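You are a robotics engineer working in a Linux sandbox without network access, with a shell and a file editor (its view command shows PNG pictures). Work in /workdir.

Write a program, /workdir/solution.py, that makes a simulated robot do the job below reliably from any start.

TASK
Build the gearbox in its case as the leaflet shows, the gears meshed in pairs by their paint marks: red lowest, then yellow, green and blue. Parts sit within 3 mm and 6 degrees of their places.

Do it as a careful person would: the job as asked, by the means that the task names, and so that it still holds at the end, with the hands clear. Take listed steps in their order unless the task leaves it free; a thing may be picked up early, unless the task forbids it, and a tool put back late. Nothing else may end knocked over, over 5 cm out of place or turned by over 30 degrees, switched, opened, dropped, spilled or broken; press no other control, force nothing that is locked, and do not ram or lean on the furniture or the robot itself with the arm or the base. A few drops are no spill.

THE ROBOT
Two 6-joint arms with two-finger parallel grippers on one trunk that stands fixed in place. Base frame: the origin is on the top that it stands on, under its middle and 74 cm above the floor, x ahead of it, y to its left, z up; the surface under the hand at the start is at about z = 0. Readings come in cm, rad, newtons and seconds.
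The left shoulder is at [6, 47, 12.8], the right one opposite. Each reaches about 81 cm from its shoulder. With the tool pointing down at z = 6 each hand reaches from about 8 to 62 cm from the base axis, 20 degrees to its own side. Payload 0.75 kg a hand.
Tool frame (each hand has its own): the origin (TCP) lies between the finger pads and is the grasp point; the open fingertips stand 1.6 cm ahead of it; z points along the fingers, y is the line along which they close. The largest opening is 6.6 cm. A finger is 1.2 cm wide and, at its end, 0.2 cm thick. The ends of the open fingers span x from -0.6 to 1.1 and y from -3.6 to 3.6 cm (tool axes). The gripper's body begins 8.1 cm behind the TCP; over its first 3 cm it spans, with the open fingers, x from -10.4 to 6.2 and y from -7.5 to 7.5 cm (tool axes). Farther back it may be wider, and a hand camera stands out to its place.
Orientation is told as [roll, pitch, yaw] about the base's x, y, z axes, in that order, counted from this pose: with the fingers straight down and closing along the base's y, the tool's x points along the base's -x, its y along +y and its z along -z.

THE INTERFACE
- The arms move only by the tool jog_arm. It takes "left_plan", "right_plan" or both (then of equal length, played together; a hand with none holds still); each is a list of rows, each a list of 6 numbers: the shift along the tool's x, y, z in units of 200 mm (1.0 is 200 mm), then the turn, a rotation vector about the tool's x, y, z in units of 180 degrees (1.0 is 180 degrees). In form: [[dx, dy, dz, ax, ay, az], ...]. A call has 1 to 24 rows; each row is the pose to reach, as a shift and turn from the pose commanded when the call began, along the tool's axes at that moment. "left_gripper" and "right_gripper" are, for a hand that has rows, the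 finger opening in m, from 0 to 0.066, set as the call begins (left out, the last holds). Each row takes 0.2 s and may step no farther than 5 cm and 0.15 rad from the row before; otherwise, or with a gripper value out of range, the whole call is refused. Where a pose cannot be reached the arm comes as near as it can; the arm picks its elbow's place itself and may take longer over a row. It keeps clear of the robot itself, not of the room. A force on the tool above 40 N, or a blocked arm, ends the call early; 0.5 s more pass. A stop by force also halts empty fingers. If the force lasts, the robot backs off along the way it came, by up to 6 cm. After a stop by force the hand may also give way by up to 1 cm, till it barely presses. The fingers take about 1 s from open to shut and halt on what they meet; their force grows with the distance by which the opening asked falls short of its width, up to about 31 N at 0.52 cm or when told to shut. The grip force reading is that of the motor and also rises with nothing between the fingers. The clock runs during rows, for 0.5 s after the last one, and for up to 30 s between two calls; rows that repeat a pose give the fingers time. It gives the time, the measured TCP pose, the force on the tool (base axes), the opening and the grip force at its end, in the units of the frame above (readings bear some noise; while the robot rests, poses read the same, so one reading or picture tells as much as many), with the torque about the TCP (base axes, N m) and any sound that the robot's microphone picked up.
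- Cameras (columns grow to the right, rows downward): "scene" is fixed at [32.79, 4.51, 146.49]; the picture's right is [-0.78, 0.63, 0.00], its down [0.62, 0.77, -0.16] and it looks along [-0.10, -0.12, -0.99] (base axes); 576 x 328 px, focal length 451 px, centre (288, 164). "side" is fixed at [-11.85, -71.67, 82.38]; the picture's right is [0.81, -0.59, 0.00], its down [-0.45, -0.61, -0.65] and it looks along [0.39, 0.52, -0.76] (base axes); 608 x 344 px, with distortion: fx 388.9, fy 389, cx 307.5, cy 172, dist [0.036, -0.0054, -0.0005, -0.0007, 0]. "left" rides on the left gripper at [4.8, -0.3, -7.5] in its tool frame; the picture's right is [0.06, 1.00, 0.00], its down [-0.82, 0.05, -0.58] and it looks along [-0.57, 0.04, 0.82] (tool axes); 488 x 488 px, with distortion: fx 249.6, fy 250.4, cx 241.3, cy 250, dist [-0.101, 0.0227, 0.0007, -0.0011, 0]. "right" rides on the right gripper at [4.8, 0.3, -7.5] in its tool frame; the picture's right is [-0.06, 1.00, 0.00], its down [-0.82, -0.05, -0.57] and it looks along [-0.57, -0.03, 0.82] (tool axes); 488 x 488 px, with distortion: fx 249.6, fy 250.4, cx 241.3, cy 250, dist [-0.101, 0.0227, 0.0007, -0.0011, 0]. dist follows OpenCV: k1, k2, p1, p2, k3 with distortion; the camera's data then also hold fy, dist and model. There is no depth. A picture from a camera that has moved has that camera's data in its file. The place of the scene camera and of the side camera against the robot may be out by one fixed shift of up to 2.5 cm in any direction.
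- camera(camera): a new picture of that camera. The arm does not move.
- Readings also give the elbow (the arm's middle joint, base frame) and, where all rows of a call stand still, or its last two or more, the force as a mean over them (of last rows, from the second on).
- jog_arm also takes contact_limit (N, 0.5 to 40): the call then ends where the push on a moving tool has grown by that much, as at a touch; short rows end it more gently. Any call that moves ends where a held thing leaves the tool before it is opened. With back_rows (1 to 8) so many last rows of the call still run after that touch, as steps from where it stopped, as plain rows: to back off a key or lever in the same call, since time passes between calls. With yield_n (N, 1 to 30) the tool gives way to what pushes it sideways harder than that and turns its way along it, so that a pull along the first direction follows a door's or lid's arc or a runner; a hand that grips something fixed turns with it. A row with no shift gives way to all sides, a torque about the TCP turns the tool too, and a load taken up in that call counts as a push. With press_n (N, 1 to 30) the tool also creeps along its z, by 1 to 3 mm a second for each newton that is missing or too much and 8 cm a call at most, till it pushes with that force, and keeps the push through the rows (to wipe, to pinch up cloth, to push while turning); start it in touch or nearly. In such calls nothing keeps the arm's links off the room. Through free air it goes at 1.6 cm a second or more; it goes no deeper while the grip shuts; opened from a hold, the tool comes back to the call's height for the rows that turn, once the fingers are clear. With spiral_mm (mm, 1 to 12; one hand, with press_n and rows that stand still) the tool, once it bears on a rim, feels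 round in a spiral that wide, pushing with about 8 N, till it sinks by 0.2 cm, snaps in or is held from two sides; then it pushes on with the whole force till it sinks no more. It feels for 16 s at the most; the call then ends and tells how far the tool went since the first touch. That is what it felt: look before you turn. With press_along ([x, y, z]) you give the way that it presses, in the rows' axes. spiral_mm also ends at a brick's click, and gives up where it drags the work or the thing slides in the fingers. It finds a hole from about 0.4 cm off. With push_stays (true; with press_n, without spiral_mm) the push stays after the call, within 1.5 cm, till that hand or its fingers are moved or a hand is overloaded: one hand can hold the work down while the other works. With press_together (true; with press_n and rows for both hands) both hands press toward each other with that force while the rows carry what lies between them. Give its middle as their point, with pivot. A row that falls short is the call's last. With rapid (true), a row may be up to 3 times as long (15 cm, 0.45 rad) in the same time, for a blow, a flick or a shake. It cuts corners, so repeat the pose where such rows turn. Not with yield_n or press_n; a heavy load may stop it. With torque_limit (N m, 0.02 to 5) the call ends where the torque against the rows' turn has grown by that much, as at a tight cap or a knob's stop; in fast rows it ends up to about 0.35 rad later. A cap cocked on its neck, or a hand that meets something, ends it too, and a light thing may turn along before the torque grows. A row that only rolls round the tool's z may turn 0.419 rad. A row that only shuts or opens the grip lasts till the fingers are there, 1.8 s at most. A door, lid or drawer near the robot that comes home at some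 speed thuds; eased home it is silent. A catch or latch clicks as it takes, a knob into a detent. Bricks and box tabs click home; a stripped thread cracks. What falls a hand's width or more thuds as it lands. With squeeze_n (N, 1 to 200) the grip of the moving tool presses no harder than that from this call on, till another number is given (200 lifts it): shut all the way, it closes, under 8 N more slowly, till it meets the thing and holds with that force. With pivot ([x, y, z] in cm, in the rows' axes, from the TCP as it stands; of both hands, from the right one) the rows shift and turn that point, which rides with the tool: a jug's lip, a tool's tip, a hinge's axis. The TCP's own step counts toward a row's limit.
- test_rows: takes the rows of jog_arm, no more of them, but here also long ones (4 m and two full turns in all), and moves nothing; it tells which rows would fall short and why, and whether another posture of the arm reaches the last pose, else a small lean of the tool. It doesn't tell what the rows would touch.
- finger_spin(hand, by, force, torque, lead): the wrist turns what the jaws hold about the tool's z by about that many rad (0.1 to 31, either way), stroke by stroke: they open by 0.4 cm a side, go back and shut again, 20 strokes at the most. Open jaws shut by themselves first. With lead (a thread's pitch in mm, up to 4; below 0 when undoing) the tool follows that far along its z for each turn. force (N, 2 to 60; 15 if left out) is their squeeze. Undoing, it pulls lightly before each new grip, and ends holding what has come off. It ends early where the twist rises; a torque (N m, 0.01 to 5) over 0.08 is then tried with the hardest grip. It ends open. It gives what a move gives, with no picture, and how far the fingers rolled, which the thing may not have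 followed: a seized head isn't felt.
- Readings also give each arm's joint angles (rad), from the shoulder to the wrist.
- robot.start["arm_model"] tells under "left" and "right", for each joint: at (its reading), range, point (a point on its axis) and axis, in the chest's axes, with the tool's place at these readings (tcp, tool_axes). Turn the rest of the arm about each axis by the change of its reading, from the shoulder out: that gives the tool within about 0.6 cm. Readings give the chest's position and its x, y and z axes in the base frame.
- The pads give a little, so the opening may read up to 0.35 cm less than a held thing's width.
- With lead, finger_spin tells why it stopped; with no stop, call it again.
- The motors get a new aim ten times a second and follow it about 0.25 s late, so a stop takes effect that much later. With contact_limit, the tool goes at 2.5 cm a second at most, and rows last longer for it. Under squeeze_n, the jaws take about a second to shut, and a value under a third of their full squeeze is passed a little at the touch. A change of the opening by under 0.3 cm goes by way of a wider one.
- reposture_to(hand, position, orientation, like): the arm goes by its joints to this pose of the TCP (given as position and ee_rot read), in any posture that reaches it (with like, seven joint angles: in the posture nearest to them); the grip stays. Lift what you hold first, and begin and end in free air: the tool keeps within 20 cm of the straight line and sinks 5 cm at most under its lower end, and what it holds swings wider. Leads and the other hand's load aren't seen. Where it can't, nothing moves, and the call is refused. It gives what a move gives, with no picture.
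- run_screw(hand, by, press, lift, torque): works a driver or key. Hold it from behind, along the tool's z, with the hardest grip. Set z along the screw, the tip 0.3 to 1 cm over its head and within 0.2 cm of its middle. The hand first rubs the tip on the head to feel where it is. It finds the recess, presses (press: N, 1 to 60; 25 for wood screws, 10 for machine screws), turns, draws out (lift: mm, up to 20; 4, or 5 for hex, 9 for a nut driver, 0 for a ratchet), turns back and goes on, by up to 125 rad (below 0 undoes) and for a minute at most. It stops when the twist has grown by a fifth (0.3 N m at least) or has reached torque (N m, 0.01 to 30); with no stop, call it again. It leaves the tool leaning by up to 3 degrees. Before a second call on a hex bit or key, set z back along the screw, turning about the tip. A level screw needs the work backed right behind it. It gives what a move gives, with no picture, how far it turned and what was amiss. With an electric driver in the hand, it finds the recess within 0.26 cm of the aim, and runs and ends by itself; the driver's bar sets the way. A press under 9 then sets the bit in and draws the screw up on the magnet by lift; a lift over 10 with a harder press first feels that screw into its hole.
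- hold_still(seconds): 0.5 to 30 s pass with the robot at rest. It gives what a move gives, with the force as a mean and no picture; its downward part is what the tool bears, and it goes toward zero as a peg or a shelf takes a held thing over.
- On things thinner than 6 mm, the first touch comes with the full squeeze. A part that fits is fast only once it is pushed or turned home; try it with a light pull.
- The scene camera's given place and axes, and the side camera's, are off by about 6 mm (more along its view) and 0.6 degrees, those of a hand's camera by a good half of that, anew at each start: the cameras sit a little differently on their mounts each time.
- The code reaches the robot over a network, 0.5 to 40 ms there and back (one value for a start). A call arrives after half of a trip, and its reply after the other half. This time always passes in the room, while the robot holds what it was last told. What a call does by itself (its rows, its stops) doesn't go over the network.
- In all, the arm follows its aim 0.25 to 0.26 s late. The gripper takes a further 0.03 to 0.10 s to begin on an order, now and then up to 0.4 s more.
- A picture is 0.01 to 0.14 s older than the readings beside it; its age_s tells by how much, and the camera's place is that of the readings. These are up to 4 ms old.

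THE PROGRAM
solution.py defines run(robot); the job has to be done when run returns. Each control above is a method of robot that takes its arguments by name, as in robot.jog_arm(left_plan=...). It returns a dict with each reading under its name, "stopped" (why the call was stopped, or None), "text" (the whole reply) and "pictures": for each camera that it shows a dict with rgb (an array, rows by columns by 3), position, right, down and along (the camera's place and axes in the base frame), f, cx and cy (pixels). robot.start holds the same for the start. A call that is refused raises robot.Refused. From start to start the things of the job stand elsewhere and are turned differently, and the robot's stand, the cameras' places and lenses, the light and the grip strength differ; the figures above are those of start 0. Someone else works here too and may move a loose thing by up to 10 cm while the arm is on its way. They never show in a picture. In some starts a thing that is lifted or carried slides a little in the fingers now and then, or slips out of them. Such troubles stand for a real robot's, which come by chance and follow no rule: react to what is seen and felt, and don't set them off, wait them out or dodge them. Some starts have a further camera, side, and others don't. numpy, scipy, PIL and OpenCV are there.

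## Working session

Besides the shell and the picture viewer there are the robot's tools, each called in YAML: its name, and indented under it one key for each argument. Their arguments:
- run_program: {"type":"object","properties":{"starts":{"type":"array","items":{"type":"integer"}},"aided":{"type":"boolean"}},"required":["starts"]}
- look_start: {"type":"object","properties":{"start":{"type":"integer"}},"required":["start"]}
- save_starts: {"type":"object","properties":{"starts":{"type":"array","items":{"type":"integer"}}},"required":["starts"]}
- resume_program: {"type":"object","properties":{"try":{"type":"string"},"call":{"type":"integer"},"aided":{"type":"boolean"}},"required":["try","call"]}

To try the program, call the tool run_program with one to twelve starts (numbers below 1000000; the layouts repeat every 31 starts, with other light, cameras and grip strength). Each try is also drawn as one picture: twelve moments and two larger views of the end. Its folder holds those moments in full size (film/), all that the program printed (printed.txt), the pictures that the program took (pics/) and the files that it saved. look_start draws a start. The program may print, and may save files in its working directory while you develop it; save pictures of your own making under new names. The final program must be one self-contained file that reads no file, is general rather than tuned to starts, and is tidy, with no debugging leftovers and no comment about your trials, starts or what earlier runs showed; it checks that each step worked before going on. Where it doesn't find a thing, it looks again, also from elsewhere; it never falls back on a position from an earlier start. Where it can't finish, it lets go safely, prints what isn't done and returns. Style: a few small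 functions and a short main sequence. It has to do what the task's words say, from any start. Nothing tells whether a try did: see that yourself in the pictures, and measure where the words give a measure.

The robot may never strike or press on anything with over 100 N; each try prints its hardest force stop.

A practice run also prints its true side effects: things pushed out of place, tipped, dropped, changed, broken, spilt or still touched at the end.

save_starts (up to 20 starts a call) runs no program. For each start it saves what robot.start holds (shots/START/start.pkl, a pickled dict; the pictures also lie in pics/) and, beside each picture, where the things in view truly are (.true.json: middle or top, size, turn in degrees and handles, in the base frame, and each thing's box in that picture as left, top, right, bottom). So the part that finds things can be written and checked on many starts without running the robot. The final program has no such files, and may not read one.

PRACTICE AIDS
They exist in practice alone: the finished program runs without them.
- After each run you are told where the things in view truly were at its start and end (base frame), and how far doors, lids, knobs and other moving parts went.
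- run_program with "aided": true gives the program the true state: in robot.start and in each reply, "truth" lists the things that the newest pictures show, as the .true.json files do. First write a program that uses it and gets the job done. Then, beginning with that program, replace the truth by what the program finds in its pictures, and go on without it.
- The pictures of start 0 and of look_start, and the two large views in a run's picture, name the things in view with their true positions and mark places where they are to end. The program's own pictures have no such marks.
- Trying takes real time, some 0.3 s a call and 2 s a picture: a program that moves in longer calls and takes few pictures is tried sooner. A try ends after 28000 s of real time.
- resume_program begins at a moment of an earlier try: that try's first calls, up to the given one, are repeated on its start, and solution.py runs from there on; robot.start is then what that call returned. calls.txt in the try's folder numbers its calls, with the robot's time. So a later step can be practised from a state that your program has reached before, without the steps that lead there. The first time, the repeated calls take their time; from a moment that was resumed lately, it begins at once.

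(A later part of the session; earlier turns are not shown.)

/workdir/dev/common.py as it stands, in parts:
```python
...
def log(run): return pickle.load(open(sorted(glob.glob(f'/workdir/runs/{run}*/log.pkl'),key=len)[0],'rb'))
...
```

```bash
cd /workdir/dev; cat src/60_plan.py src/70_bench.py src/80_work.py
```

```text
# ---------------------------------------------------------------- planning

LEANS = np.arange(-9, 10) * 0.1


def post(arm, inward, radius, height, lean=0.0):
    """A pose round the arm's own shoulder, inward being the bearing toward the other arm."""
    bearing = -inward * np.sign(arm.shoulder[1])
    return flat(*arm.shoulder[:2], bearing) @ shift([radius, 0, height]) @ hand(0.0, lean)


def hand_points(width):
    """Points over the outside of the hand at this opening, in the tool's frame."""
    points = []
    for back in (0, 0.6, 1.4, 2.4, 3.6, 4.5, 5.3, 6.1, 7.0):
        half, thick = min(0.5 + 0.5 * back, 3.0), min(0.2 + 0.56 * back, 3.0)
        points += [(max(0.25 - 0.05 * back, 0) + x * half, side * (width / 2 + y * thick), 1.6 - back)
                   for x in (-1, 0, 1) for y in (0.1, 1) for side in (1, -1)]
    for x0, x1, half, z in ((-3.4, 2.6, 7.7, -8.1), (3.9, 6.3, 1.3, -6.9), (-10.6, -6, 2.3, -9.4)):
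        points += itertools.product(np.linspace(x0, x1, int(x1 - x0) + 1), np.linspace(-half, half, int(2 * half) + 1), [z])
    return np.vstack([points] + [4 * spokes(16) - back * Z for back in (13, 16, 19, 22)])


def column(place, radius, top, hollow=-np.inf):
    """An obstacle (a function that tells how far points are from it): an upright cylinder or tube."""
    def gap(x, y, z):
        away = np.sqrt((x - float(place[0])) ** 2 + (y - float(place[1])) ** 2)
        return np.maximum(np.maximum(hollow - away, away - float(radius)), z - float(top))
    return gap


def wall(case):
    """The case's wall as an obstacle."""
    corners = apply(case, np.c_[RIM, RIM[:, 0]]) - case[:3, 3]
    bearings, radii = heading(corners.T), norm(RIM, axis=1)

    def gap(x, y, z):
        x, y = x - float(case[0, 3]), y - float(case[1, 3])
        beside = np.sqrt(x * x + y * y) - np.interp(np.arctan2(y, x), bearings, radii, period=2 * np.pi)
        return np.maximum(np.abs(beside) - 0.45, z - RIM_TOP)
    return gap


def tent(pose):
    """The leaflet, folded like a tent, as an obstacle."""
    def gap(x, y, z):
        ahead, aside = (a * x + b * y + c for a, b, _, c in inv(pose)[:2].tolist())
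        slope = (np.abs(ahead - 15) - 15.6) * float(np.sin(LEAFLET_SLOPE)) + z * float(np.cos(LEAFLET_SLOPE))
        return np.maximum(np.maximum(slope, z - 27), np.abs(aside) - 21.4)
    return gap


def gaps(poses, points, obstacles):
    """For each pose, how far the nearest of the tool's points is from the table and from each obstacle."""
    x, y, z = np.moveaxis(apply(poses, points), -1, 0).astype(np.float32, "C")
    return np.stack([z.min(-1)] + [gap(x, y, z).min(-1) for gap in obstacles], -1)


def pose_costs(arm, poses, points, obstacles, least=0.0, rise=0.0):
    """How cramped each pose is; infinite where the hand cannot reach it and rise from it, or collides."""
    slack = np.minimum(arm.slack(poses), arm.slack(shift(rise * Z) @ poses))
    cost = np.full(slack.shape, np.inf)
    room = gaps(poses[slack > 0], points, obstacles) - least
    cost[slack > 0] = np.where(room.min(-1) > 0, 2 * np.exp(-2 * np.abs(room[:, 1:])).sum(-1), np.inf)
    return cost + np.exp(-8 * np.abs(slack))


def cheapest(cost):
    return np.unravel_index(np.argmin(cost), cost.shape)


def joint_path(arm, stations, step):
    """Rows along straight joint moves through the stations."""
    path = []
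    for a, b in zip(stations, stations[1:]):
        poses = arm.forward(np.linspace(a, b, 11))
        moves = between(poses[:-1], poses[1:])
        count = int(10 * max(norm(moves[:, :3], axis=1).max() / step, norm(moves[:, 3:], axis=1).max() / 0.11)) + 1
        path += list(np.linspace(a, b, count + 1)[1:]) + [b]


def raised(arm, pose, by):
    """A pose that much higher, drawn in toward the shoulder as far as the reach demands."""
    inward = (arm.shoulder - pose[:3, 3]) * [1, 1, 0]
    poses = shift(by * Z + np.linspace(0, 0.4, 21)[:, None] * inward) @ pose
    return poses[np.argmax(np.minimum(arm.slack(poses), -0.04))]


def travel(arm, goal, obstacles):
    """Goes to the goal by the lowest way that keeps clear of the obstacles."""
    points = np.vstack([hand_points(arm.width)] + ([apply(arm.held, arm.part.points())] if arm.part else []))
    ends = np.array([arm.pose, goal])
    needed = np.minimum(gaps(ends, points, obstacles).min(0) - 0.15, 1.5)
    best = (-np.inf, None)
    rises = sorted(itertools.product((0, 3, 6, 10, 15, 21), repeat=2), key=sum)
    for detour, rise in itertools.product((0, 0.3, 0.5, 0.7), rises):
        ways = [raised(arm, flat(*chance.normal(0, detour * by, 2)) @ end, by) for end, by in zip(ends, rise) if by]
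        stations = [arm.pose, *ways, goal]
        path = joint_path(arm, arm.inverse(np.array(stations)), 2.5 if arm.part else 3.3)
        spare = np.min(gaps(arm.forward(np.vstack([path, (path[1:] + path[:-1]) / 2])), points, obstacles) - needed)
        if spare > best[0] and all(arm.slack(way) > -0.05 for way in ways):
            best = spare, path
        if best[0] >= 0:
            break
    if best[0] < -0.7:
        raise Trouble("there is no clear way for the arm")
    arm.follow(best[1])


def viewpoint(arm, target, distance, obstacles, yaw=None, spread=0.0):
    """A clear pose from which the hand's camera looks down on the target, about that far off and at that yaw."""
    yaw = heading(target - arm.shoulder) if yaw is None else yaw
    yaws, leans, rays, extras = np.meshgrid(yaw + np.arange(-5, 6) * 0.3, np.arange(-3, 4) * 0.2,
                                            (0.15, 0.3, 0.5), (0, 3, 7, 12, 20), indexing="ij")
    sight = np.stack([-np.sin(rays), 0 * rays, np.cos(rays)], -1)
    poses = shift(target) @ hand(yaws, leans) @ shift(-arm.mount[:3, 3] - (distance + extras)[..., None] * sight)
    cost = 2 * (rays - leans) ** 2 + 0.7 * np.abs(yaws - yaw) + 0.08 * extras + spread * rays + 0.7 * np.abs(leans)
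    cost[arm.slack(poses) < 0.02] = np.inf
    for batch in np.array_split(np.argsort(cost, axis=None), 20):
        options = poses.reshape(-1, 4, 4)[batch]
        total = cost.flat[batch] + pose_costs(arm, options, hand_points(6.6), obstacles, least=1.5)
        if np.isfinite(total.min()):
            return options[total.argmin()]
    raise Trouble("there is no place to look from")


# ---------------------------------------------------------------- the workplace

UNKNOWN_THINGS = column([0, 0], 200, 15)
CALIBRATION_VIEWS = ((0, 27), (0.9, 20), (1.8, 24), (2.7, 19), (0.2, 17), (-0.9, 24), (-1.8, 19), (-2.7, 22))
SURVEY_POSTS = np.array([(bearing, 21, 29, 0) for bearing in (-0.3, 0.3, 0.9, 1.5)]
                        + [(bearing, 37, 30, 0) for bearing in (1.35, 1.0, 0.65, 0.3, -0.05)]
                        + [(bearing, 49, 30, -0.22) for bearing in (0, 0.3, 0.55, 0.8, 1.1)])


class Bench:
    """The arms, and what is known of the things before them."""

    def __init__(self, robot):
        self.robot, self.arms = robot, [Arm(robot, side) for side in ("left", "right")]
        self.fixtures = [column([0, 0], 6, 100)]
        self.fixtures += [column(arm.shoulder, *size) for arm in self.arms for size in ((11.5, 8.2), (9.5, 19))]
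        self.case, self.places, self.holders, self.built = None, {}, {}, []

    def home(self, part):
        return self.case @ flat(*part.axis, z=part.seat)

    def obstacles(self, but=None):
        found = self.fixtures + ([] if self.places else [UNKNOWN_THINGS])
        for part, pose in self.holders.items():
            found.append(column(pose[:3, 3], part.holder.radius, part.holder.top))
        for part, pose in self.places.items():
            sideways = norm(pose[:2, 2])
            for x, y, top, radius in part.solids if part is not but else ():
                ends = apply(pose, [[x, y, z] for z in np.linspace(top, 0, int(1 + sideways * top / 2))])
                found += [column(end, radius, end[2] + sideways * radius) for end in ends]
        return found

    def park(self, arm):
        rest = post(arm, 0.1, 26, 24)
        if norm((arm.pose - rest)[:3, 3]) > 3:
            travel(arm, rest, self.obstacles())

    def go(self, arm, goal):
        """Takes an arm to a pose, once the other is out of its way."""
        self.park(self.arms[arm is self.arms[0]])
        travel(arm, goal, self.obstacles())


def calibrate(bench):
    """Finds the case and, by looking at it from many sides, where the hands and their cameras truly are."""
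    for arm in bench.arms:
        bench.park(arm)
    scene = View(bench.robot.camera(camera="scene")["pictures"]["scene"])
    rough = search_outline(scene, polygon(RIM, RIM_TOP, 0.3), [35, 0], 40, 0.3, np.arange(-np.pi, np.pi, 0.08))[1]
    case, sightings = None, []
    for arm in sorted(bench.arms, key=lambda arm: norm(arm.shoulder - rough[:3, 3])):
        for roll, distance in CALIBRATION_VIEWS:
            middle = apply(rough if case is None else case, [1, 0, RIM_TOP])
            bench.go(arm, viewpoint(arm, middle, distance, bench.obstacles(), heading(middle - arm.shoulder) + roll, spread=2))
            view = arm.look()
            pose, points, holes = match_bolt_holes(dark_holes(view, middle, 18), case)
            if len(points) >= (7 if case is None else 5):
                sightings.append(Sighting(view, points, view.project(holes)))
                case, = adjust(bench.arms, [(pose if case is None else case, sightings)], 5)
    views = [sighting.view for sighting in sightings]
    if min(sum(view.arm is arm for view in views) for arm in bench.arms) < 4:
        raise Trouble("the case was not found")
    for reach in (3, 1.5):
        case, = adjust(bench.arms, [(case, [Match(view, case, CASE_OUTLINE, reach, GREY, 8) for view in views])], 0.4)
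    for arm in bench.arms:
        arm.white = white_of([view for view in views if view.arm is arm], case)
    bench.case = case
    bench.fixtures += [wall(case)] + [column(clamp, 1.3, clamp[2]) for clamp in apply(case, CLAMPS)]


def look_around(bench):
    """Pictures of the whole table, each time from somewhat different places."""
    views = []
    for arm in bench.arms:
        arm.grip(6.6)
        for place in SURVEY_POSTS + chance.uniform(-1, 1, 4) * [0.08, 1, 0, 0]:
            bench.go(arm, post(arm, *place))
            views.append(arm.look())
    return views


def take_stock(bench, views):
    """Notes where the parts lie that are not built in yet."""
    loose = find_parts(views, [part for part in PARTS + [SPARE_BLOCK] if part not in bench.built])
    bench.places = {**loose, **{part: bench.home(part) for part in bench.built}}
    bench.holders.update({part: pose for part, pose in loose.items() if part.holder})


@dataclass
class Move:
    """A way to carry a part: the arm, its grasp in the part's frame, and the pose in which the part ends."""
    cost: float
    arm: Arm
    grasp: np.ndarray
    goal: np.ndarray


def opening(part):
    return min(2 * part.radius + (2.2 if part.holder or part is DRUM else 1.2), 6.6)


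def best_move(bench, part, place, goal, rise):
    """The least cramped move from a place to a goal; a round part may turn about the upright on its way."""
    corner = 0.5 * (np.cos(LEANS) + np.abs(np.sin(LEANS)) - 1)
    pinches = shift((part.pinch + corner)[:, None] * Z) @ hand(0, LEANS) @ shift(-PINCH)
    grips = np.array([flat(*grip) for grip in part.grips])
    turns_freely = part is not PLATE and goal[2, 2] > 0.9
    ends = turn(2, YAWS) if turns_freely else grips
    linked = np.zeros((len(grips), len(ends))) if turns_freely else np.where(np.eye(len(grips)), 0, np.inf)
    picks, puts, obstacles = place @ grips[:, None] @ pinches, goal @ ends[:, None] @ pinches, bench.obstacles(part)
    moves = []
    for arm in bench.arms:
        pick = pose_costs(arm, picks, hand_points(opening(part)), obstacles, rise=3.5) + 5 * np.abs(picks[..., 2, 1])
        put = pose_costs(arm, puts, hand_points(2 * part.radius + 0.7), obstacles, rise=rise)
        first, last = arm.inverse(picks)[:, None, :, 5], arm.inverse(puts)[..., 5]
        cost = pick[:, None] + put + linked[..., None] + 2 * LEANS ** 2 + 0.1 * (np.abs(first) + np.abs(first - last))
        grip, end, lean = cheapest(cost)
        moves.append(Move(cost.min(), arm, grips[grip] @ pinches[lean], goal @ ends[end] @ inv(grips[grip])))
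    return min(moves, key=lambda move: move.cost)


def free_spots(bench, part, count):
    """Some poses on the table, within both arms' reach, where the part has room."""
    spots = shift(chance.uniform([12, -25, 0], [42, 25, 0], (400, 3))) @ turn(2, chance.uniform(-np.pi, np.pi, 400))
    room = gaps(spots, part.points(), bench.obstacles(part) + [column(bench.case[:3, 3], 10, 9)])[:, 1:].min(1)
    return spots[np.argsort(-np.minimum(room, 4))[:count]]


def plan(bench, part):
    """The move that takes a part home, or else to a place from where it can be taken home; and whether it goes home."""
    place, home, rise = bench.places[part], bench.home(part), part.entry - part.seat + 1.3
    direct = best_move(bench, part, place, home, rise)
    options = [(direct.cost, direct)]
    for spot in free_spots(bench, part, 30) if direct.cost > 7 and not part.holder else ():
        relay = best_move(bench, part, place, spot, 3.5)
        options.append((4 + relay.cost + best_move(bench, part, spot, home, rise).cost, relay))
    cost, move = min(options, key=lambda option: option[0])
    if np.isinf(cost):
        raise Trouble("no hand can take it to its place")
    return move, move is direct


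# ---------------------------------------------------------------- handling

SEEN, HOVER = 0.42, 1.1
FEELING_OFFSETS = np.vstack([np.zeros(3), 0.3 * spokes(6)])


def locate(view, part, pose, reach, tilt=0.0):
    """Corrects a part's pose across the line of sight and, from its apparent size, along it; also gives its likeness."""
    mark = apply(pose, part.faces[0].points.mean(0))
    if part.height > 5:
        frame, spread = shift(mark), [reach, reach, 0, 0, 0, 0]
    else:
        sight = inv(view.tool)[:3, :3] @ (mark - view.pose[:3, 3])
        frame = shift(mark - view.tool[:3, 3]) @ view.tool @ turn(1, np.arctan2(sight[0], sight[2]))
        spread = [reach, reach, 0.8, 0, tilt, 0]
    if part is PLATE:
        pose = best_pose([view], part.faces, shift(mark), [reach, reach, 0, 0, 0, 0.12], shift(-mark) @ pose)[1]
        spread[:2] = 0.1, 0.1
    return best_pose([view], part.faces, frame, spread, inv(frame) @ pose, tries=200)


def check_hold(arm):
    """Measures how the part lies in the fingers now, as it may have slid."""
    part = arm.part
    if abs(arm.width + 0.08 - 2 * part.radius) > 0.4:
        raise Trouble("it is not in the fingers")
    view = arm.look()
    if part.height > 5:
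        arm.held[1, 3] = 0
        return
    level, pose = locate(view, part, view.tool @ arm.held, 0.6)
    tilted, other = locate(view, part, pose, 0.15, 0.3)
    if max(level, tilted) < SEEN:
        raise Trouble("it is not to be seen in the fingers")
    arm.held = inv(view.tool) @ (other if tilted > level + 0.05 else pose)


def close_on(bench, arm, part):
    arm.grip(0)
    arm.part, arm.held = part, inv(arm.pose) @ bench.places.pop(part)
    check_hold(arm)


def pick(bench, part, move):
    """Comes down on the part in steps, seeing after each that it is still there, and lifts it."""
    arm = move.arm
    bench.go(arm, raised(arm, bench.places[part] @ move.grasp, 5))
    arm.grip(opening(part))
    for above in (part.height - part.pinch + 1.0, 0, None):
        likeness, bench.places[part] = locate(arm.look(), part, bench.places[part], 0.8)
        if likeness < SEEN:
            raise Trouble("it is no longer where it was")
        if above is not None:
            arm.settle(shift(above * Z) @ bench.places[part] @ move.grasp, within=0.25 if above else 0.12)
    close_on(bench, arm, part)
    arm.line(shift(4 * Z) @ arm.pose, 0.9)


def sink(arm, goal, patience):
    """Lowers the held part, stirring and twisting it where it catches; returns how far above the goal it stays."""
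    foot, stuck = (arm.pose @ arm.held)[:3, 3], 0
    entry = foot[2] - HOVER
    while foot[2] > goal[2] + 0.12 + 0.16 * min(stuck, 2) and stuck <= patience:
        entering = foot[2] > entry - 0.5
        aimed = (arm.forward(arm.aim + arm.offsets - arm.sag) @ arm.held)[2, 3]
        target = max(foot[2] - (0.55 + 0.1 * stuck if entering or stuck else 1.1), goal[2] - 0.4)
        step = np.r_[np.clip(goal - foot, -0.3, 0.3)[:2] * 0.6 * entering, target - aimed]
        swing = (0.015 if arm.part is PLATE else 0.06) * min(stuck, 3)
        arm.stir(arm.inverse(shift(step) @ arm.forward(arm.aim + arm.offsets)) - arm.offsets, 0.33 + 0.1 * stuck, swing)
        before, foot = foot, (arm.pose @ arm.held)[:3, 3]
        stuck = stuck + 1 if foot[2] > before[2] - 0.15 else 0
    arm.follow(arm.joints[None])
    return foot[2] - goal[2]


def let_go(bench, arm, place):
    bench.places[arm.part] = place
    arm.part = None
    arm.grip(arm.width + 0.8)


def set_down(bench, arm, goal):
    bench.go(arm, raised(arm, goal @ inv(arm.held), 3.5))
    arm.settle(shift(HOVER * Z) @ goal @ inv(arm.held), within=0.25)
    sink(arm, goal[:3, 3] - 0.2 * Z, 1)
    let_go(bench, arm, goal)
    arm.line(shift(3.5 * Z) @ arm.pose)


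def fit(bench, part, move):
    """Feels the held part onto its shaft or into its pocket, lets go and sees that it is home."""
    arm, hover = move.arm, shift((part.entry - part.seat + HOVER) * Z) @ move.goal
    bench.go(arm, raised(arm, hover @ inv(arm.held), 2))
    for offset in FEELING_OFFSETS:
        check_hold(arm)
        arm.settle(shift(offset) @ hover @ inv(arm.held), arm.held[:3, 3])
        home = sink(arm, move.goal[:3, 3] + offset, 3) < 0.45
        if home:
            let_go(bench, arm, arm.pose @ arm.held)
            likeness, seen = locate(arm.look(), part, move.goal, 0.6)
            home = likeness > SEEN and norm((seen - move.goal)[:3, 3]) < 0.45
            if not home:
                close_on(bench, arm, part)
        arm.line(shift((part.entry + 1.2 - (arm.pose @ arm.held)[2, 3]) * Z) @ arm.pose)
        if home:
            bench.places[part] = move.goal
            bench.built.append(part)
            return
    raise Trouble("it does not go home")


def empty_hands(bench):
    """Puts down whatever a hand still holds."""
    for arm in bench.arms:
        if arm.part and arm.width < 0.5:
            arm.part = None
        if arm.part:
            spots = free_spots(bench, arm.part, 200)
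            costs = pose_costs(arm, spots @ inv(arm.held), hand_points(6.6), bench.obstacles(), least=-0.3, rise=3.5)
            set_down(bench, arm, spots[costs.argmin()])


def install(bench, part):
    for _ in range(5):
        try:
            if part not in bench.places:
                take_stock(bench, look_around(bench))
            if part not in bench.places:
                raise Trouble("it is nowhere to be seen")
            move, goes_home = plan(bench, part)
            pick(bench, part, move)
            if goes_home:
                return fit(bench, part, move)
            set_down(bench, move.arm, move.goal)
        except Trouble as trouble:
            print(f"The {part.name}: {trouble}.")
            empty_hands(bench)
            bench.places.pop(part, None)
    raise Trouble(f"the {part.name} could not be fitted")


def run(robot):
    bench = Bench(robot)
    try:
        calibrate(bench)
        views = look_around(bench)
        bench.fixtures.append(tent(find_leaflet(views, bench.case)[1]))
        take_stock(bench, views)
        for part in PARTS:
            install(bench, part)
        print("The gearbox is built.")
    except Trouble as trouble:
        print(f"Stopped, as {trouble}. Not built in:", ", ".join(part.name for part in PARTS if part not in bench.built))
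    for arm in bench.arms:
        bench.park(arm)
```

```bash
cd /workdir/dev; cat spy.py wrap.py det.py show.py common.py ed.py build.sh; for s in 32 34 38 39; do echo "=== $s"; grep -n -A40 "= red marked input" ../runs/018_start$s/out.txt | cut -c1-170 | head -60; done
```

```text
# ---- development logging (wrappers only)
def _ab(n): return ''.join(w[0] for w in n.replace('marked ', '').split())
_S = dict(bench=None, part=None, stage='')
def _say(*a): print(f"[{ROBOT.n} {getattr(ROBOT, 'last', {}).get('clock', 0):.0f}s]", *a)
def _true(part=None):
    t = ROBOT.truth((part or _S['part']).name)
    return f"T{t['centre']} tilt {t['tilt']} z{t['foot_top_z']}" if t else ''
def _spy(name, after=None, before=None, owner=None, stage=None):
    f = getattr(owner, name) if owner else globals()[name]
    def g(*a, **k):
        old = _S['stage']; _S['stage'] = stage or old
        if before: before(*a, **k)
        try: r = f(*a, **k)
        finally: _S['stage'] = old
        if after: after(r, *a, **k)
        return r
    setattr(owner, name, g) if owner else globals().__setitem__(name, g)
def _state():
    b = _S['bench']
    return dict(case=b.case, arms=[dict(offsets=a.offsets.copy(), mount_error=a.mount_error.copy(), white=a.white, sag=a.sag.copy(), aim=a.aim.copy(), held=a.held) for a in b.arms],
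                places={p.name: q for p, q in b.places.items()}, holders={p.name: q for p, q in b.holders.items()}, built=[p.name for p in b.built], leaflet=_S.get('leaflet'))
def _install(b, p):
    _S.update(part=p, bench=b); ROBOT.tag(begin=p.name, state=_state()); _say('=====', p.name, _true())
_spy('calibrate', lambda r, b: _say('case', b.case[:2, 3]), lambda b: _S.update(bench=b), stage='case')
_spy('look_around', stage='survey'); _spy('pick', stage='hover'); _spy('close_on', stage='closed'); _spy('fit', stage='fit')
_spy('find_leaflet', lambda r, *a: (_S.update(leaflet=r[1]), _say('leaflet', round(r[0], 2))))
_spy('look', lambda r, arm: ROBOT.tag(tag=_S['stage'] if arm.part or _S['stage'] != 'fit' else 'after', part=_S['part'] and _S['part'].name, state=_state()), owner=Arm)
_spy('install', lambda r, b, p: _say('DONE', _ab(p.name), _true()), _install)
_spy('take_stock', lambda r, b, *a: _say('stock; off:', [(_ab(p.name), b.places[p][:3, 3] if p in b.places else None) for p in PARTS if p not in b.places or ROBOT.truth(p.name) and norm(b.places[p][:2, 3] - ROBOT.truth(p.name)['centre'][:2]) > (4.5 if p is PLATE else 1.8)]))
_spy('plan', lambda r, *a: _say('plan', r[0].arm.side, 'lean %.1f roll %.1f cost %.1f' % (np.arcsin(r[0].grasp[2, 0]), r[0].arm.inverse(r[0].goal @ r[0].grasp)[5], r[0].cost), 'home' if r[1] else 'RELAY'))
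def _bp(r, views, faces, frame, spread, inner=np.eye(4), tries=0):
    if _S['stage'] in ('hover', 'closed', 'fit'): print('      see', _S['stage'], round(r[0], 2), between(frame, r[1] @ inv(inner))[np.array(spread) > 0])
_spy('best_pose', _bp)
_spy('settle', lambda r, arm, goal, point=PINCH, within=0: _say('  settle', ROBOT.n - _S['n'] - 1, apply(arm.pose, point) - apply(goal, point), _true()), lambda *a, **k: _S.update(n=ROBOT.n), Arm)
_spy('stir', lambda r, arm, *a: arm.part and _S.setdefault('zs', []).append((arm.pose @ arm.held)[2, 3]), owner=Arm)
_spy('grip', lambda r, arm, w: w == 0 and _say('  closed', arm.width, _true()), owner=Arm)
_spy('sink', lambda r, arm, goal, *a: _say('  sink', np.array(_S['zs']) - goal[2], _true()), lambda *a: _S.update(zs=[]))
class _Abort(Exception): pass
def _eh(b):
    _S['troubles'] = _S.get('troubles', 0) + 1
    if _S['troubles'] >= 4: raise _Abort()
_spy('empty_hands', None, _eh)


class Logged:
    def __init__(s, robot):
        s.robot, s.start, s.Refused, s.log, s.n = robot, robot.start, robot.Refused, [dict(call='start', r=robot.start)], 0
    def __getattr__(s, name):
        def call(**kw):
            r = getattr(s.robot, name)(**kw); s.n += 1
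            s.log.append(dict(call=name, kw=kw, r=r))
            if name != 'camera': s.last = r
            return r
        return call
    def tag(s, **kw): s.log[-1].update(kw)
    def truth(s, name):
        for l in s.log[::-1]:
            for t in l['r'].get('truth', []):
                if t['name'] == name: return t
_run = run
def run(robot):
    import pickle
    global ROBOT
    np.set_printoptions(precision=2, suppress=True, linewidth=200)
    ROBOT = Logged(robot)
    import contextlib
    try:
        with open('out.txt', 'w') as f, contextlib.redirect_stdout(f): _run(ROBOT)
    except _Abort: pass
    finally: pickle.dump(ROBOT.log, open('log.pkl', 'wb'))
"""det.py RUN a b: held part relative to its home per call (radial, tangential, z), joint lag, force, truth."""
from common import *; import sys, sol as S
class R: pass
L=log(sys.argv[1]); a,b=int(sys.argv[2]),int(sys.argv[3]); r=R(); r.start=L[0]['r']; arms={s:S.Arm(r,s) for s in ('left','right')}
P={p.name:p for p in S.PARTS}; st=None; T={}
for i,l in enumerate(L[:b+1]):
    for t in l['r'].get('truth',[]): T[t['name']]=t
    if 'state' in l: st=l['state']
    if 'begin' in l: part=P[l['begin']]
    if l['call']=='camera' and i>=a: print(i,'camera',l.get('tag'))
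    if l['call']!='jog_arm': continue
    kw=dict(l['kw']); s='left' if 'left_plan' in kw else 'right'; p=np.array(kw.pop(s+'_plan')); A=arms[s]; r=l['r']; A.read(r)
    stopped=r['stopped'] or 'out of reach' in r['text']
    aim=A.inverse(A.forward(A.aim)@S.twist(p[-1]*S.ROW_UNITS)); A.aim=A.motors if stopped else aim
    if i<a: continue
    k=st['arms'][s=='right']; A.offsets=k['offsets']; held=k['held'] if k['held'] is not None else np.eye(4)
    home=st['case']@S.flat(*part.axis,z=part.seat); Rr=S.turn(2,A.joints[0])[:3,:3]
    t=T.get(part.name)
    print(i,len(p),'rel',np.round(((A.pose@held)[:3,3]-home[:3,3])@Rr,2),'aim',np.round(((A.forward(aim+A.offsets)@held)[:3,3]-home[:3,3])@Rr,2),'lag',np.round((aim-A.motors)*1000).astype(int),'F',np.round(r[s+'_wrist_force']@Rr).astype(int),t['centre'],t['tilt'],kw or '',[x[:230] for x in r['text'].split('\n') if not x.startswith(('left_','right_','chest','clock','left joints','right joints','stops so','done','moved'))] if stopped else '', A.motors if stopped or i==a else '')
"""show.py RUN:i ... : raw pictures with the finger mask outline and the model's points."""
from common import *; import sol as S, sys
class R: pass
P={p.name:p for p in S.PARTS}
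_L={}
def view_at(run,i):
    if run not in _L: _L.clear(); _L[run]=log(run)
    L=_L[run]; l=L[i]; r=R(); r.start=L[0]['r']; s=l['kw']['camera']; a=S.Arm(r,s)
    a.read([x for x in L[:i] if x['call']!='camera'][-1]['r']); k=l['state']['arms'][s=='right']
    a.offsets,a.mount_error,a.white,a.held=k['offsets'],k['mount_error'],k['white'],k['held']
    v=S.View(l['r']['pictures'][s],a); v.raw=l['r']['pictures'][s]['rgb']; v.state=l['state']; v.part=P.get(l['part']); v.tag=l['tag']; v.i=i
    v.truth={t['name']:t for x in L[:i+1] for t in x['r'].get('truth',[])}
    return v
def draw(v,pts=None,sc=1,box=(44,0,400)):
    im=v.raw.copy(); m=np.isnan(v.rgb[...,0]).astype(np.uint8); im[(cv2.dilate(m,np.ones((3,3)))-m)>0]=(0,255,255)
    x,y,w=box; im=cv2.resize(im[y:y+w,x:x+w],None,fx=sc,fy=sc,interpolation=cv2.INTER_CUBIC)
    if pts is not None:
        for u in (v.project(pts)-[x,y]+.5)*sc-.5: cv2.circle(im,tuple(np.round(u).astype(int).tolist()),1,(0,255,0),-1)
    return im
if __name__=='__main__':
    ims=[];lab=[]
    for a in sys.argv[1:]:
        run,ii=a.split(':')
        for i in ii.split(','):
            v=view_at(run,int(i)); ims.append(draw(v)); lab.append(f'{run} {i} {v.tag}')
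    mont(ims,min(4,len(ims)),labels=lab)
import json,glob,pickle,numpy as np
def truth(s):
    T={}
    for f in glob.glob(f'/workdir/shots/{s}/pics/*.true.json'):
        for t in json.load(open(f))['things']:
            T[t['name']]=t
    return T
def start(s): return pickle.load(open(f'/workdir/shots/{s}/start.pkl','rb'))
import cv2
np.set_printoptions(precision=3,suppress=True,linewidth=200)
def proj(p,X):
    d=np.asarray(X,float)-p['position']; z=d@p['along']; x=(d@p['right'])/z; y=(d@p['down'])/z
    k=p.get('dist',np.zeros(5)); r=x*x+y*y; g=1+k[0]*r+k[1]*r*r
    x,y=x*g+2*k[2]*x*y+k[3]*(r+2*x*x),y*g+k[2]*(r+2*y*y)+2*k[3]*x*y
    return np.stack([p['cx']+p['f']*x,p['cy']+p.get('fy',p['f'])*y],-1)
def log(run): return pickle.load(open(sorted(glob.glob(f'/workdir/runs/{run}*/log.pkl'),key=len)[0],'rb'))
def mont(ims,cols,out='/workdir/pics/a.png',labels=None):
    h=max(i.shape[0] for i in ims);w=max(i.shape[1] for i in ims)
    ims=[cv2.copyMakeBorder(np.ascontiguousarray(i),0,h-i.shape[0],0,w-i.shape[1],0) for i in ims]
    if labels is not None:
        for i,l in zip(ims,labels): cv2.putText(i,str(l),(2,12),0,0.45,(255,255,0),1)
    while len(ims)%cols: ims.append(np.zeros_like(ims[0]))
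    cv2.imwrite(out,np.vstack([np.hstack(ims[i:i+cols]) for i in range(0,len(ims),cols)])[...,::-1])
def crop(im,u,half,sc):
    M=np.array([[sc,0,-(u[0]-half)*sc],[0,sc,-(u[1]-half)*sc]],float)
    return cv2.warpAffine(im,M,(int(2*half*sc),)*2,flags=cv2.INTER_CUBIC)
def plot(panels,out='/workdir/pics/a.png',W=1500,H=190):
    ims=[]
    for name,ys in panels:
        im=np.full((H,W,3),255,np.uint8); lo=min(np.nanmin(y) for y in ys); hi=max(np.nanmax(y) for y in ys)+1e-9; n=max(len(y) for y in ys)
        fy=lambda v:int(H-8-(v-lo)/(hi-lo)*(H-16)); fx=lambda k:int(45+k*(W-55)/n)
        st=10**np.floor(np.log10((hi-lo)/3)); st*= 1 if (hi-lo)/st<9 else 2 if (hi-lo)/st<18 else 5
        for v in np.arange(np.ceil(lo/st)*st,hi,st): cv2.line(im,(40,fy(v)),(W,fy(v)),(220,220,220)); cv2.putText(im,f'{v:.3g}',(0,fy(v)+4),0,0.4,(0,0,0))
        for k in range(0,n,10): cv2.line(im,(fx(k),0),(fx(k),H),(220,220,220)); cv2.putText(im,str(k),(fx(k),H-2),0,0.3,(0,0,0))
        for y,c in zip(ys,[(200,0,0),(0,120,255),(0,160,0),(160,0,160)]):
            p=np.array([(fx(k),fy(v)) for k,v in enumerate(y) if np.isfinite(v)]); cv2.polylines(im,[p],False,c)
            for u in p: cv2.circle(im,tuple(map(int,u)),2,c,-1)
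        cv2.putText(im,name,(50,14),0,0.5,(0,0,0)); cv2.line(im,(0,0),(W,0),(0,0,0)); ims.append(im)
    cv2.imwrite(out,np.vstack(ims))
def sub(f,old,new,count=1):
    p='/workdir/dev/'+f if '/' in f or not f[0].isdigit() else [x for x in __import__('glob').glob(f'/workdir/dev/src/{f}*')][0]
    s=open(p).read(); assert old in s,(f,old); open(p,'w').write(s.replace(old,new,count))
def span(f,a,b,new):
    p='/workdir/dev/'+f if '/' in f or not f[0].isdigit() else [x for x in __import__('glob').glob(f'/workdir/dev/src/{f}*')][0]
    s=open(p).read(); i=s.index(a); j=s.index(b,i) if b else len(s); open(p,'w').write(s[:i]+new+s[j:])
#!/bin/bash
# build.sh [experiment.py]: library (+ experiment) + logging wrapper -> solution.py; library alone -> dev/sol.py
cd /workdir/dev; cat src/*.py > sol.py; cat sol.py $@ wrap.py > ../solution.py; python3 -c "import ast;ast.parse(open('/workdir/solution.py').read())"
=== 32
60:[219 344s] ===== red marked input gear T[21.8, 10.3, 0.9] tilt 0 z[0.0, 1.7]
61-[219 344s] plan left lean -0.3 roll 0.9 cost 2.1 home
62-      see hover 0.92 [-0.06 -0.01 -0.78]
63-[225 352s]   settle 2 [ 0.07 -0.06  0.06] T[21.8, 10.3, 0.9] tilt 0 z[0.0, 1.7]
64-      see hover 0.91 [0.11 0.01 0.02]
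65-[228 355s]   settle 1 [-0.01  0.01  0.09] T[21.8, 10.3, 0.9] tilt 0 z[0.0, 1.7]
66-      see hover 0.91 [ 0.08 -0.01 -0.05]
67-[230 356s]   closed 3.45 T[21.8, 10.3, 0.9] tilt 0 z[0.0, 1.7]
68-      see closed 0.89 [-0.07 -0.05  0.1 ]
69-      see closed 0.9 [ 0.01  0.    0.2  -0.05]
70-      see fit 0.88 [-0.03  0.01 -0.1 ]
71-      see fit 0.89 [ 0.01 -0.02  0.17 -0.05]
72-[239 371s]   settle 4 [0.01 0.07 0.14] T[37.0, 6.8, 16.5] tilt 7 z[15.4, 17.6]
73-[258 410s]   sink [10.4   9.95  9.59  9.49  8.73  7.56  6.64  5.77  4.75  3.74  2.82  1.92  0.9   0.54  0.54  0.54  0.53  0.52] T[37.0, 7.1, 6.1] tilt 0 z[5.2, 6.9]
74-      see fit 0.89 [-0.01 -0.02 -0.14]
75-      see fit 0.9 [ 0.01  0.01  0.26 -0.06]
76-[262 416s]   settle 1 [-0.01  0.02  0.08] T[37.3, 6.7, 16.4] tilt 1 z[15.5, 17.2]
77-[283 459s]   sink [10.44 10.4  10.35  9.66  9.65  9.57  9.45  7.97  6.96  6.05  4.99  4.04  3.04  1.95  0.85  0.62  0.61  0.62  0.6   0.56] T[37.1, 7.1, 6.1] tilt 0 z[
78-      see fit 0.88 [ 0.03 -0.   -0.06]
79-      see fit 0.89 [ 0.01 -0.    0.38 -0.07]
80-[287 464s]   settle 1 [ 0.06 -0.07  0.  ] T[37.3, 6.9, 16.4] tilt 1 z[15.5, 17.2]
81-[304 499s]   sink [10.1   9.41  8.81  7.9   7.    5.94  4.96  3.9   2.85  1.86  0.81  0.56  0.55  0.54  0.53  0.53] T[37.1, 7.1, 6.1] tilt 0 z[5.2, 6.9]
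82-      see fit 0.88 [ 0.   -0.   -0.03]
83-      see fit 0.89 [-0.    0.01  0.3  -0.07]
84-[308 504s]   settle 1 [-0.    0.07  0.08] T[36.9, 7.0, 16.4] tilt 1 z[15.6, 17.3]
85-[325 539s]   sink [10.29  9.7   9.15  8.16  7.14  6.04  5.07  3.92  2.89  1.83  0.84  0.56  0.55  0.54  0.54  0.53] T[37.0, 7.1, 6.1] tilt 0 z[5.2, 6.9]
86-      see fit 0.88 [-0.01  0.   -0.  ]
87-      see fit 0.9 [ 0.01  0.01  0.3  -0.07]
88-[332 550s]   settle 4 [ 0.06  0.08 -0.08] T[36.8, 6.8, 16.3] tilt 1 z[15.4, 17.2]
89-[338 562s]   sink [10.41 10.39 10.34 10.35 10.35] T[36.7, 6.7, 15.8] tilt 2 z[14.9, 16.8]
90-      see fit 0.89 [-0.02  0.02  0.27]
91-      see fit 0.89 [-0.   -0.    0.01  0.  ]
92-[342 565s]   settle 1 [-0.05  0.05 -0.12] T[36.8, 6.8, 16.4] tilt 4 z[15.4, 17.4]
93-[362 606s]   sink [10.25 10.18  9.43  9.23  9.15  8.96  8.22  7.39  6.58  5.69  4.92  4.12  3.23  2.49  1.76  0.96  0.43  0.4   0.4 ] T[37.0, 7.1, 6.1] tilt 1 z[5.2, 6
94-      see fit 0.69 [-0.05 -0.03 -0.44]
95-[365 610s] DONE rig T[37.0, 7.1, 6.1] tilt 0 z[5.2, 6.9]
96-[365 610s] ===== red marked output gear T[27.0, -28.1, 0.9] tilt 0 z[0.0, 1.7]
97-[365 610s] plan right lean -0.3 roll -0.5 cost 0.9 home
98-      see hover 0.97 [ 0.12 -0.01 -0.37]
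99-[372 623s]   settle 2 [-0.06 -0.05 -0.02] T[27.0, -28.1, 0.9] tilt 0 z[0.0, 1.7]
100-      see hover 0.96 [ 0.06 -0.02 -0.07]
=== 34
64:[243 379s] ===== red marked input gear T[39.6, 27.4, 0.9] tilt 0 z[0.0, 1.7]
65-[243 379s] plan left lean -0.5 roll 1.4 cost 2.0 home
66-      see hover 0.92 [-0.07  0.04 -0.85]
67-[249 388s]   settle 2 [ 0.    0.01 -0.01] T[39.6, 27.4, 0.9] tilt 0 z[0.0, 1.7]
68-      see hover 0.91 [ 0.17 -0.03  0.05]
69-[252 390s]   settle 1 [ 0.05 -0.01 -0.04] T[39.6, 27.4, 0.9] tilt 0 z[0.0, 1.7]
70-      see hover 0.9 [ 0.1   0.03 -0.01]
71-[254 392s]   closed 3.37 T[39.7, 27.4, 0.9] tilt 0 z[0.0, 1.7]
72-      see closed 0.89 [-0.02 -0.    0.05]
73-      see closed 0.9 [ 0.01  0.02  0.3  -0.04]
74-      see fit 0.87 [ 0.   -0.    0.01]
75-      see fit 0.89 [ 0.01  0.01  0.44 -0.06]
76-The red marked input gear: the left arm was stopped (stopped in row 5 (left hand): the held thing left the tool; the commanded pose is now the measured one).
77-[320 460s] stock; off: [('rig', None)]
78-The red marked input gear: it is nowhere to be seen.
79-[380 538s] stock; off: [('rig', None)]
80-The red marked input gear: it is nowhere to be seen.
81-[440 614s] stock; off: [('rig', None)]
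82-The red marked input gear: it is nowhere to be seen.
=== 38
68:[264 414s] ===== red marked input gear T[24.5, 10.7, 0.9] tilt 0 z[0.0, 1.7]
69-[264 414s] plan left lean -0.3 roll 0.8 cost 2.2 home
70-      see hover 0.92 [-0.03 -0.07 -0.87]
71-[270 424s]   settle 2 [ 0.04 -0.03 -0.01] T[24.5, 10.7, 0.9] tilt 0 z[0.0, 1.7]
72-      see hover 0.91 [ 0.12  0.01 -0.01]
73-[273 427s]   settle 1 [ 0.   -0.02  0.08] T[24.5, 10.7, 0.9] tilt 0 z[0.0, 1.7]
74-      see hover 0.9 [0.06 0.01 0.05]
75-[275 428s]   closed 3.16 T[24.5, 10.7, 0.9] tilt 0 z[0.0, 1.7]
76-      see closed 0.86 [ 0.02 -0.07  0.01]
77-      see closed 0.87 [ 0.01  0.01  0.29 -0.06]
78-The red marked input gear: the left arm was stopped (stopped in row 4 (left hand): the held thing left the tool; the commanded pose is now the measured one).
79-[336 487s] stock; off: []
80-[336 487s] plan left lean -0.3 roll 0.8 cost 2.2 home
81-      see hover 0.92 [ 0.02 -0.08 -1.02]
82-[342 520s]   settle 1 [ 0.09 -0.15  0.21] T[24.6, 10.9, 0.9] tilt 0 z[0.0, 1.7]
83-      see hover 0.9 [0.14 0.05 0.19]
84-[345 524s]   settle 1 [-0.03 -0.1   0.  ] T[24.6, 10.9, 0.9] tilt 0 z[0.0, 1.7]
85-      see hover 0.9 [ 0.11 -0.02 -0.03]
86-[347 525s]   closed 3.35 T[24.6, 10.7, 0.9] tilt 0 z[0.0, 1.7]
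87-      see closed 0.88 [-0.05 -0.13  0.09]
88-      see closed 0.89 [ 0.    0.    0.27 -0.06]
89-      see fit 0.87 [0.02 0.   0.01]
90-      see fit 0.89 [-0.01  0.01  0.34 -0.07]
91-[354 536s]   settle 2 [ 0.02 -0.02 -0.05] T[36.9, 6.7, 16.4] tilt 0 z[15.5, 17.2]
92-The red marked input gear: the left arm was stopped (stopped in row 4 (left hand): the held thing left the tool; the commanded pose is now the measured one).
93-[416 599s] stock; off: []
94-The red marked input gear: no hand can take it to its place.
95-[476 684s] stock; off: [('rig', None)]
96-The red marked input gear: it is nowhere to be seen.
=== 39
68:[265 414s] ===== red marked input gear T[39.2, 20.3, 0.9] tilt 0 z[0.0, 1.7]
69-[265 414s] plan left lean -0.5 roll 1.0 cost 2.0 home
70-      see hover 0.92 [-0.03  0.07 -0.78]
71-[271 424s]   settle 2 [ 0.03 -0.05  0.09] T[39.2, 20.3, 0.9] tilt 0 z[0.0, 1.7]
72-      see hover 0.91 [ 0.17 -0.02  0.09]
73-[274 427s]   settle 1 [-0.01  0.09 -0.08] T[39.2, 20.3, 0.9] tilt 0 z[0.0, 1.7]
74-      see hover 0.89 [ 0.09  0.02 -0.01]
75-[276 428s]   closed 3.34 T[39.3, 20.3, 0.9] tilt 0 z[0.0, 1.7]
76-      see closed 0.87 [0.02 0.05 0.08]
77-      see closed 0.88 [ 0.    0.01  0.29 -0.05]
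78-      see fit 0.87 [0.01 0.   0.03]
79-      see fit 0.88 [ 0.01  0.01  0.49 -0.07]
80-[283 439s]   settle 2 [ 0.06 -0.02 -0.11] T[42.1, 1.6, 16.5] tilt 1 z[15.6, 17.3]
81-The red marked input gear: the left arm was stopped (stopped in row 4 (left hand): the held thing left the tool; the commanded pose is now the measured one).
82-[347 506s] stock; off: []
83-[347 506s] plan left lean -0.8 roll 1.5 cost 3.5 home
84-      see hover 0.9 [ 0.1   0.1  -0.98]
85-[355 546s]   settle 2 [0.03 0.05 0.05] T[4.5, 6.9, 0.9] tilt 0 z[0.0, 1.7]
86-      see hover 0.86 [ 0.25 -0.06 -0.07]
87-[359 551s]   settle 2 [ 0.07  0.07 -0.02] T[4.5, 6.9, 0.9] tilt 0 z[0.0, 1.7]
88-      see hover 0.71 [ 0.13  0.01 -0.07]
89-[361 552s]   closed 3.17 T[4.4, 6.7, 0.9] tilt 0 z[0.0, 1.7]
90-      see closed 0.71 [-0.02 -0.11  0.51]
91-      see closed 0.74 [ 0.    0.02  0.12 -0.03]
92-The red marked input gear: the left arm was stopped (stopped in row 1 (left hand): the held thing left the tool; the commanded pose is now the measured one).
93-[424 616s] stock; off: []
94-[424 616s] plan left lean -0.8 roll 1.5 cost 4.2 home
95-      see hover 0.9 [ 0.1  -0.11 -0.99]
96-[432 654s]   settle 2 [-0.    0.03  0.1 ] T[4.6, 6.2, 0.9] tilt 0 z[0.0, 1.7]
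97-      see hover 0.86 [ 0.15  0.06 -0.13]
98-[435 657s]   settle 1 [-0.04 -0.06 -0.02] T[4.6, 6.2, 0.9] tilt 0 z[0.0, 1.7]
99-      see hover 0.72 [0.11 0.02 0.01]
100-[437 658s]   closed 3.17 T[4.5, 6.0, 0.9] tilt 1 z[0.0, 1.7]
101-      see closed 0.71 [-0.04 -0.04  0.57]
102-      see closed 0.73 [ 0.01  0.    0.06 -0.03]
103-      see fit 0.61 [ 0.03 -0.    0.18]
104-      see fit 0.61 [-0.    0.    0.04  0.  ]
105-[446 673s]   settle 3 [-0.03 -0.1   0.08] T[41.9, 1.8, 16.9] tilt 1 z[16.0, 17.8]
106-[466 714s]   sink [10.53 10.13  9.88  9.68  9.43  9.15  8.34  7.63  6.86  6.09  5.3   4.47  3.7   2.9   2.07  1.33  0.57  0.13  0.13] T[42.0, 2.1, 6.1] tilt 1 z[5.2, 
107-      see fit 0.52 [-0.09 -0.06 -0.64]
108-[469 716s]   closed 3.17 T[42.0, 2.2, 6.1] tilt 0 z[5.2, 6.9]
```

```bash
cd /workdir/dev; sed -n 96,200p ../runs/018_start32/out.txt | cut -c1-200 | grep -v "see fit" | head -60; cat tagged.py; python3 - <<'E'
from common import *
L=log('018_start32')
print([(i,l['tag'],l['part'].split()[0]+l['part'].split()[2]) for i,l in enumerate(L) if l.get('part') and 'gear' in l['part'] and l['tag'] in('hover','closed','after')])
E
```

```text
[365 610s] ===== red marked output gear T[27.0, -28.1, 0.9] tilt 0 z[0.0, 1.7]
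[365 610s] plan right lean -0.3 roll -0.5 cost 0.9 home
      see hover 0.97 [ 0.12 -0.01 -0.37]
[372 623s]   settle 2 [-0.06 -0.05 -0.02] T[27.0, -28.1, 0.9] tilt 0 z[0.0, 1.7]
      see hover 0.96 [ 0.06 -0.02 -0.07]
[375 626s]   settle 1 [0.   0.11 0.03] T[27.0, -28.1, 0.9] tilt 0 z[0.0, 1.7]
      see hover 0.95 [0.02 0.01 0.06]
[377 628s]   closed 5.85 T[26.9, -28.1, 0.9] tilt 0 z[0.0, 1.7]
      see closed 0.95 [ 0.   -0.    0.03]
      see closed 0.95 [-0.   -0.    0.01 -0.  ]
[386 644s]   settle 4 [ 0.17 -0.    0.13] T[37.2, 2.9, 15.7] tilt 0 z[14.8, 16.5]
[397 666s]   sink [8.55 7.21 5.36 3.45 1.94 1.01 0.97 0.43 0.15 0.16] T[36.9, 2.8, 6.1] tilt 0 z[5.2, 6.9]
[400 668s] DONE rog T[36.9, 2.8, 6.1] tilt 0 z[5.2, 6.9]
[400 668s] ===== yellow marked output gear T[39.7, -26.2, 0.9] tilt 0 z[0.0, 1.7]
[400 668s] plan right lean -0.3 roll -0.4 cost 1.1 home
      see hover 0.96 [ 0.23  0.07 -0.52]
[406 678s]   settle 2 [-0.04 -0.02 -0.06] T[39.7, -26.2, 0.9] tilt 0 z[0.0, 1.7]
      see hover 0.95 [ 0.06 -0.01 -0.02]
[411 685s]   settle 3 [-0.02 -0.03 -0.11] T[39.7, -26.2, 0.9] tilt 0 z[0.0, 1.7]
      see hover 0.95 [ 0.02 -0.01  0.03]
[413 687s]   closed 5.28 T[39.7, -26.2, 0.9] tilt 0 z[0.0, 1.7]
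      see closed 0.94 [-0.01 -0.01  0.01]
      see closed 0.94 [ 0.    0.    0.07 -0.01]
[420 698s]   settle 2 [0.04 0.02 0.1 ] T[37.0, 3.0, 15.7] tilt 0 z[14.8, 16.5]
[431 720s]   sink [7.56 7.07 7.07 6.39 4.93 3.39 2.12 0.46 0.19 0.18] T[37.0, 2.8, 7.8] tilt 0 z[6.9, 8.6]
[434 723s] DONE yog T[37.0, 2.8, 7.8] tilt 0 z[6.9, 8.6]
[434 723s] ===== yellow marked input gear T[12.5, 27.6, 0.9] tilt 0 z[0.0, 1.7]
[434 723s] plan left lean -0.0 roll 0.7 cost 1.1 home
      see hover 0.93 [-0.07 -0.02 -0.84]
[441 738s]   settle 2 [-0.03 -0.1   0.08] T[12.5, 27.6, 0.9] tilt 0 z[0.0, 1.7]
      see hover 0.91 [ 0.09 -0.01  0.07]
[445 743s]   settle 2 [ 0.04 -0.09  0.01] T[12.5, 27.6, 0.9] tilt 0 z[0.0, 1.7]
      see hover 0.91 [0.07 0.02 0.11]
[447 744s]   closed 4.02 T[12.5, 27.6, 0.9] tilt 0 z[0.0, 1.7]
      see closed 0.9 [-0.07 -0.04 -0.02]
      see closed 0.9 [ 0.   -0.    0.05 -0.02]
[456 760s]   settle 4 [-0.05 -0.    0.19] T[37.0, 6.9, 16.5] tilt 1 z[15.6, 17.4]
[471 790s]   sink [8.74 8.03 7.31 6.08 4.83 3.83 3.   2.12 1.33 0.66 0.65 0.65 0.65 0.64] T[37.0, 7.2, 7.8] tilt 0 z[6.9, 8.6]
[475 795s]   settle 1 [-0.01 -0.01  0.03] T[37.3, 6.9, 16.3] tilt 1 z[15.5, 17.2]
[481 806s]   sink [8.87 8.78 8.74 8.74 8.73] T[37.3, 7.0, 15.9] tilt 0 z[15.0, 16.7]
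[485 810s]   settle 1 [-0.    0.05 -0.08] T[37.2, 7.3, 16.3] tilt 1 z[15.4, 17.2]
[501 843s]   sink [8.5  8.1  7.42 6.31 5.18 4.09 3.33 2.5  1.78 1.02 0.57 0.57 0.57 0.56 0.56] T[37.0, 7.2, 8.0] tilt 0 z[7.1, 8.8]
[505 848s]   settle 1 [ 0.   -0.03  0.14] T[36.9, 7.1, 16.4] tilt 1 z[15.6, 17.3]
[520 878s]   sink [8.63 8.11 7.43 6.22 5.01 3.81 2.89 2.05 1.15 0.64 0.62 0.63 0.62 0.62] T[37.0, 7.3, 7.9] tilt 0 z[7.0, 8.7]
[527 889s]   settle 4 [ 0.06 -0.09  0.18] T[36.8, 6.8, 16.5] tilt 1 z[15.6, 17.4]
[542 920s]   sink [8.54 7.87 7.07 5.76 4.69 3.72 2.85 1.88 1.04 0.6  0.6  0.6  0.61 0.61] T[37.0, 7.1, 7.8] tilt 0 z[6.9, 8.6]
[546 925s]   settle 1 [-0.03  0.08 -0.05] T[36.9, 6.8, 16.3] tilt 1 z[15.4, 17.1]
[555 942s]   sink [8.71 8.71 8.52 8.11 8.04 8.01 7.95 7.92] T[37.1, 6.8, 15.1] tilt 15 z[13.6, 16.6]
[562 953s]   settle 4 [ 0.01 -0.05 -0.05] T[37.2, 6.6, 16.4] tilt 2 z[15.4, 17.3]
[568 964s]   sink [8.69 8.61 8.59 8.59 8.56] T[37.2, 6.5, 15.8] tilt 3 z[14.8, 16.8]
The yellow marked input gear: it does not go home.
[574 977s]   settle 2 [0.11 0.12 0.11] T[15.3, 17.1, 1.5] tilt 4 z[0.5, 2.6]
[579 986s]   sink [0.85 0.69 0.67 0.66] T[15.3, 16.7, 0.9] tilt 1 z[0.0, 1.7]
[640 1046s] stock; off: []
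[640 1046s] plan left lean -0.1 roll 0.7 cost 1.0 home
      see hover 0.93 [-0.04 -0.02 -0.77]
[646 1071s]   settle 1 [ 0.03  0.1  -0.01] T[15.3, 16.7, 0.9] tilt 0 z[0.0, 1.7]
      see hover 0.91 [ 0.08 -0.02 -0.03]
[649 1074s]   settle 1 [-0.04 -0.04 -0.02] T[15.3, 16.7, 0.9] tilt 0 z[0.0, 1.7]
      see hover 0.9 [0.07 0.   0.1 ]
from common import *; import sys
L=log(sys.argv[1]); tags=sys.argv[2].split(','); a,b=(int(sys.argv[3]),int(sys.argv[4])) if len(sys.argv)>4 else (0,9999)
ims=[];lab=[]
for i,l in enumerate(L):
    if l['call']=='camera' and (l.get('tag') in tags or tags==['all']) and a<=i<=b:
        p=list(l['r']['pictures'].values())[0]; ims.append(p['rgb'][:400,44:444]); lab.append(f"{i} {l.get('tag')} {l.get('part','')}")
mont(ims[:20],5,labels=lab)
[(222, 'hover', 'redinput'), (226, 'hover', 'redinput'), (229, 'hover', 'redinput'), (231, 'closed', 'redinput'), (364, 'after', 'redinput'), (369, 'hover', 'redoutput'), (373, 'hover', 'redoutput'), (376, 'hover', 'redoutput'), (378, 'closed', 'redoutput'), (399, 'after', 'redoutput'), (403, 'hover', 'yellowoutput'), (407, 'hover', 'yellowoutput'), (412, 'hover', 'yellowoutput'), (414, 'closed', 'yellowoutput'), (433, 'after', 'yellowoutput'), (438, 'hover', 'yellowinput'), (442, 'hover', 'yellowinput'), (446, 'hover', 'yellowinput'), (448, 'closed', 'yellowinput'), (644, 'hover', 'yellowinput'), (647, 'hover', 'yellowinput'), (650, 'hover', 'yellowinput'), (652, 'closed', 'yellowinput'), (851, 'hover', 'yellowinput'), (855, 'hover', 'yellowinput'), (859, 'hover', 'yellowinput'), (861, 'closed', 'yellowinput'), (1056, 'hover', 'yellowinput'), (1059, 'hover', 'yellowinput'), (1063, 'hover', 'yellowinput'), (1065, 'closed', 'yellowinput')]
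```

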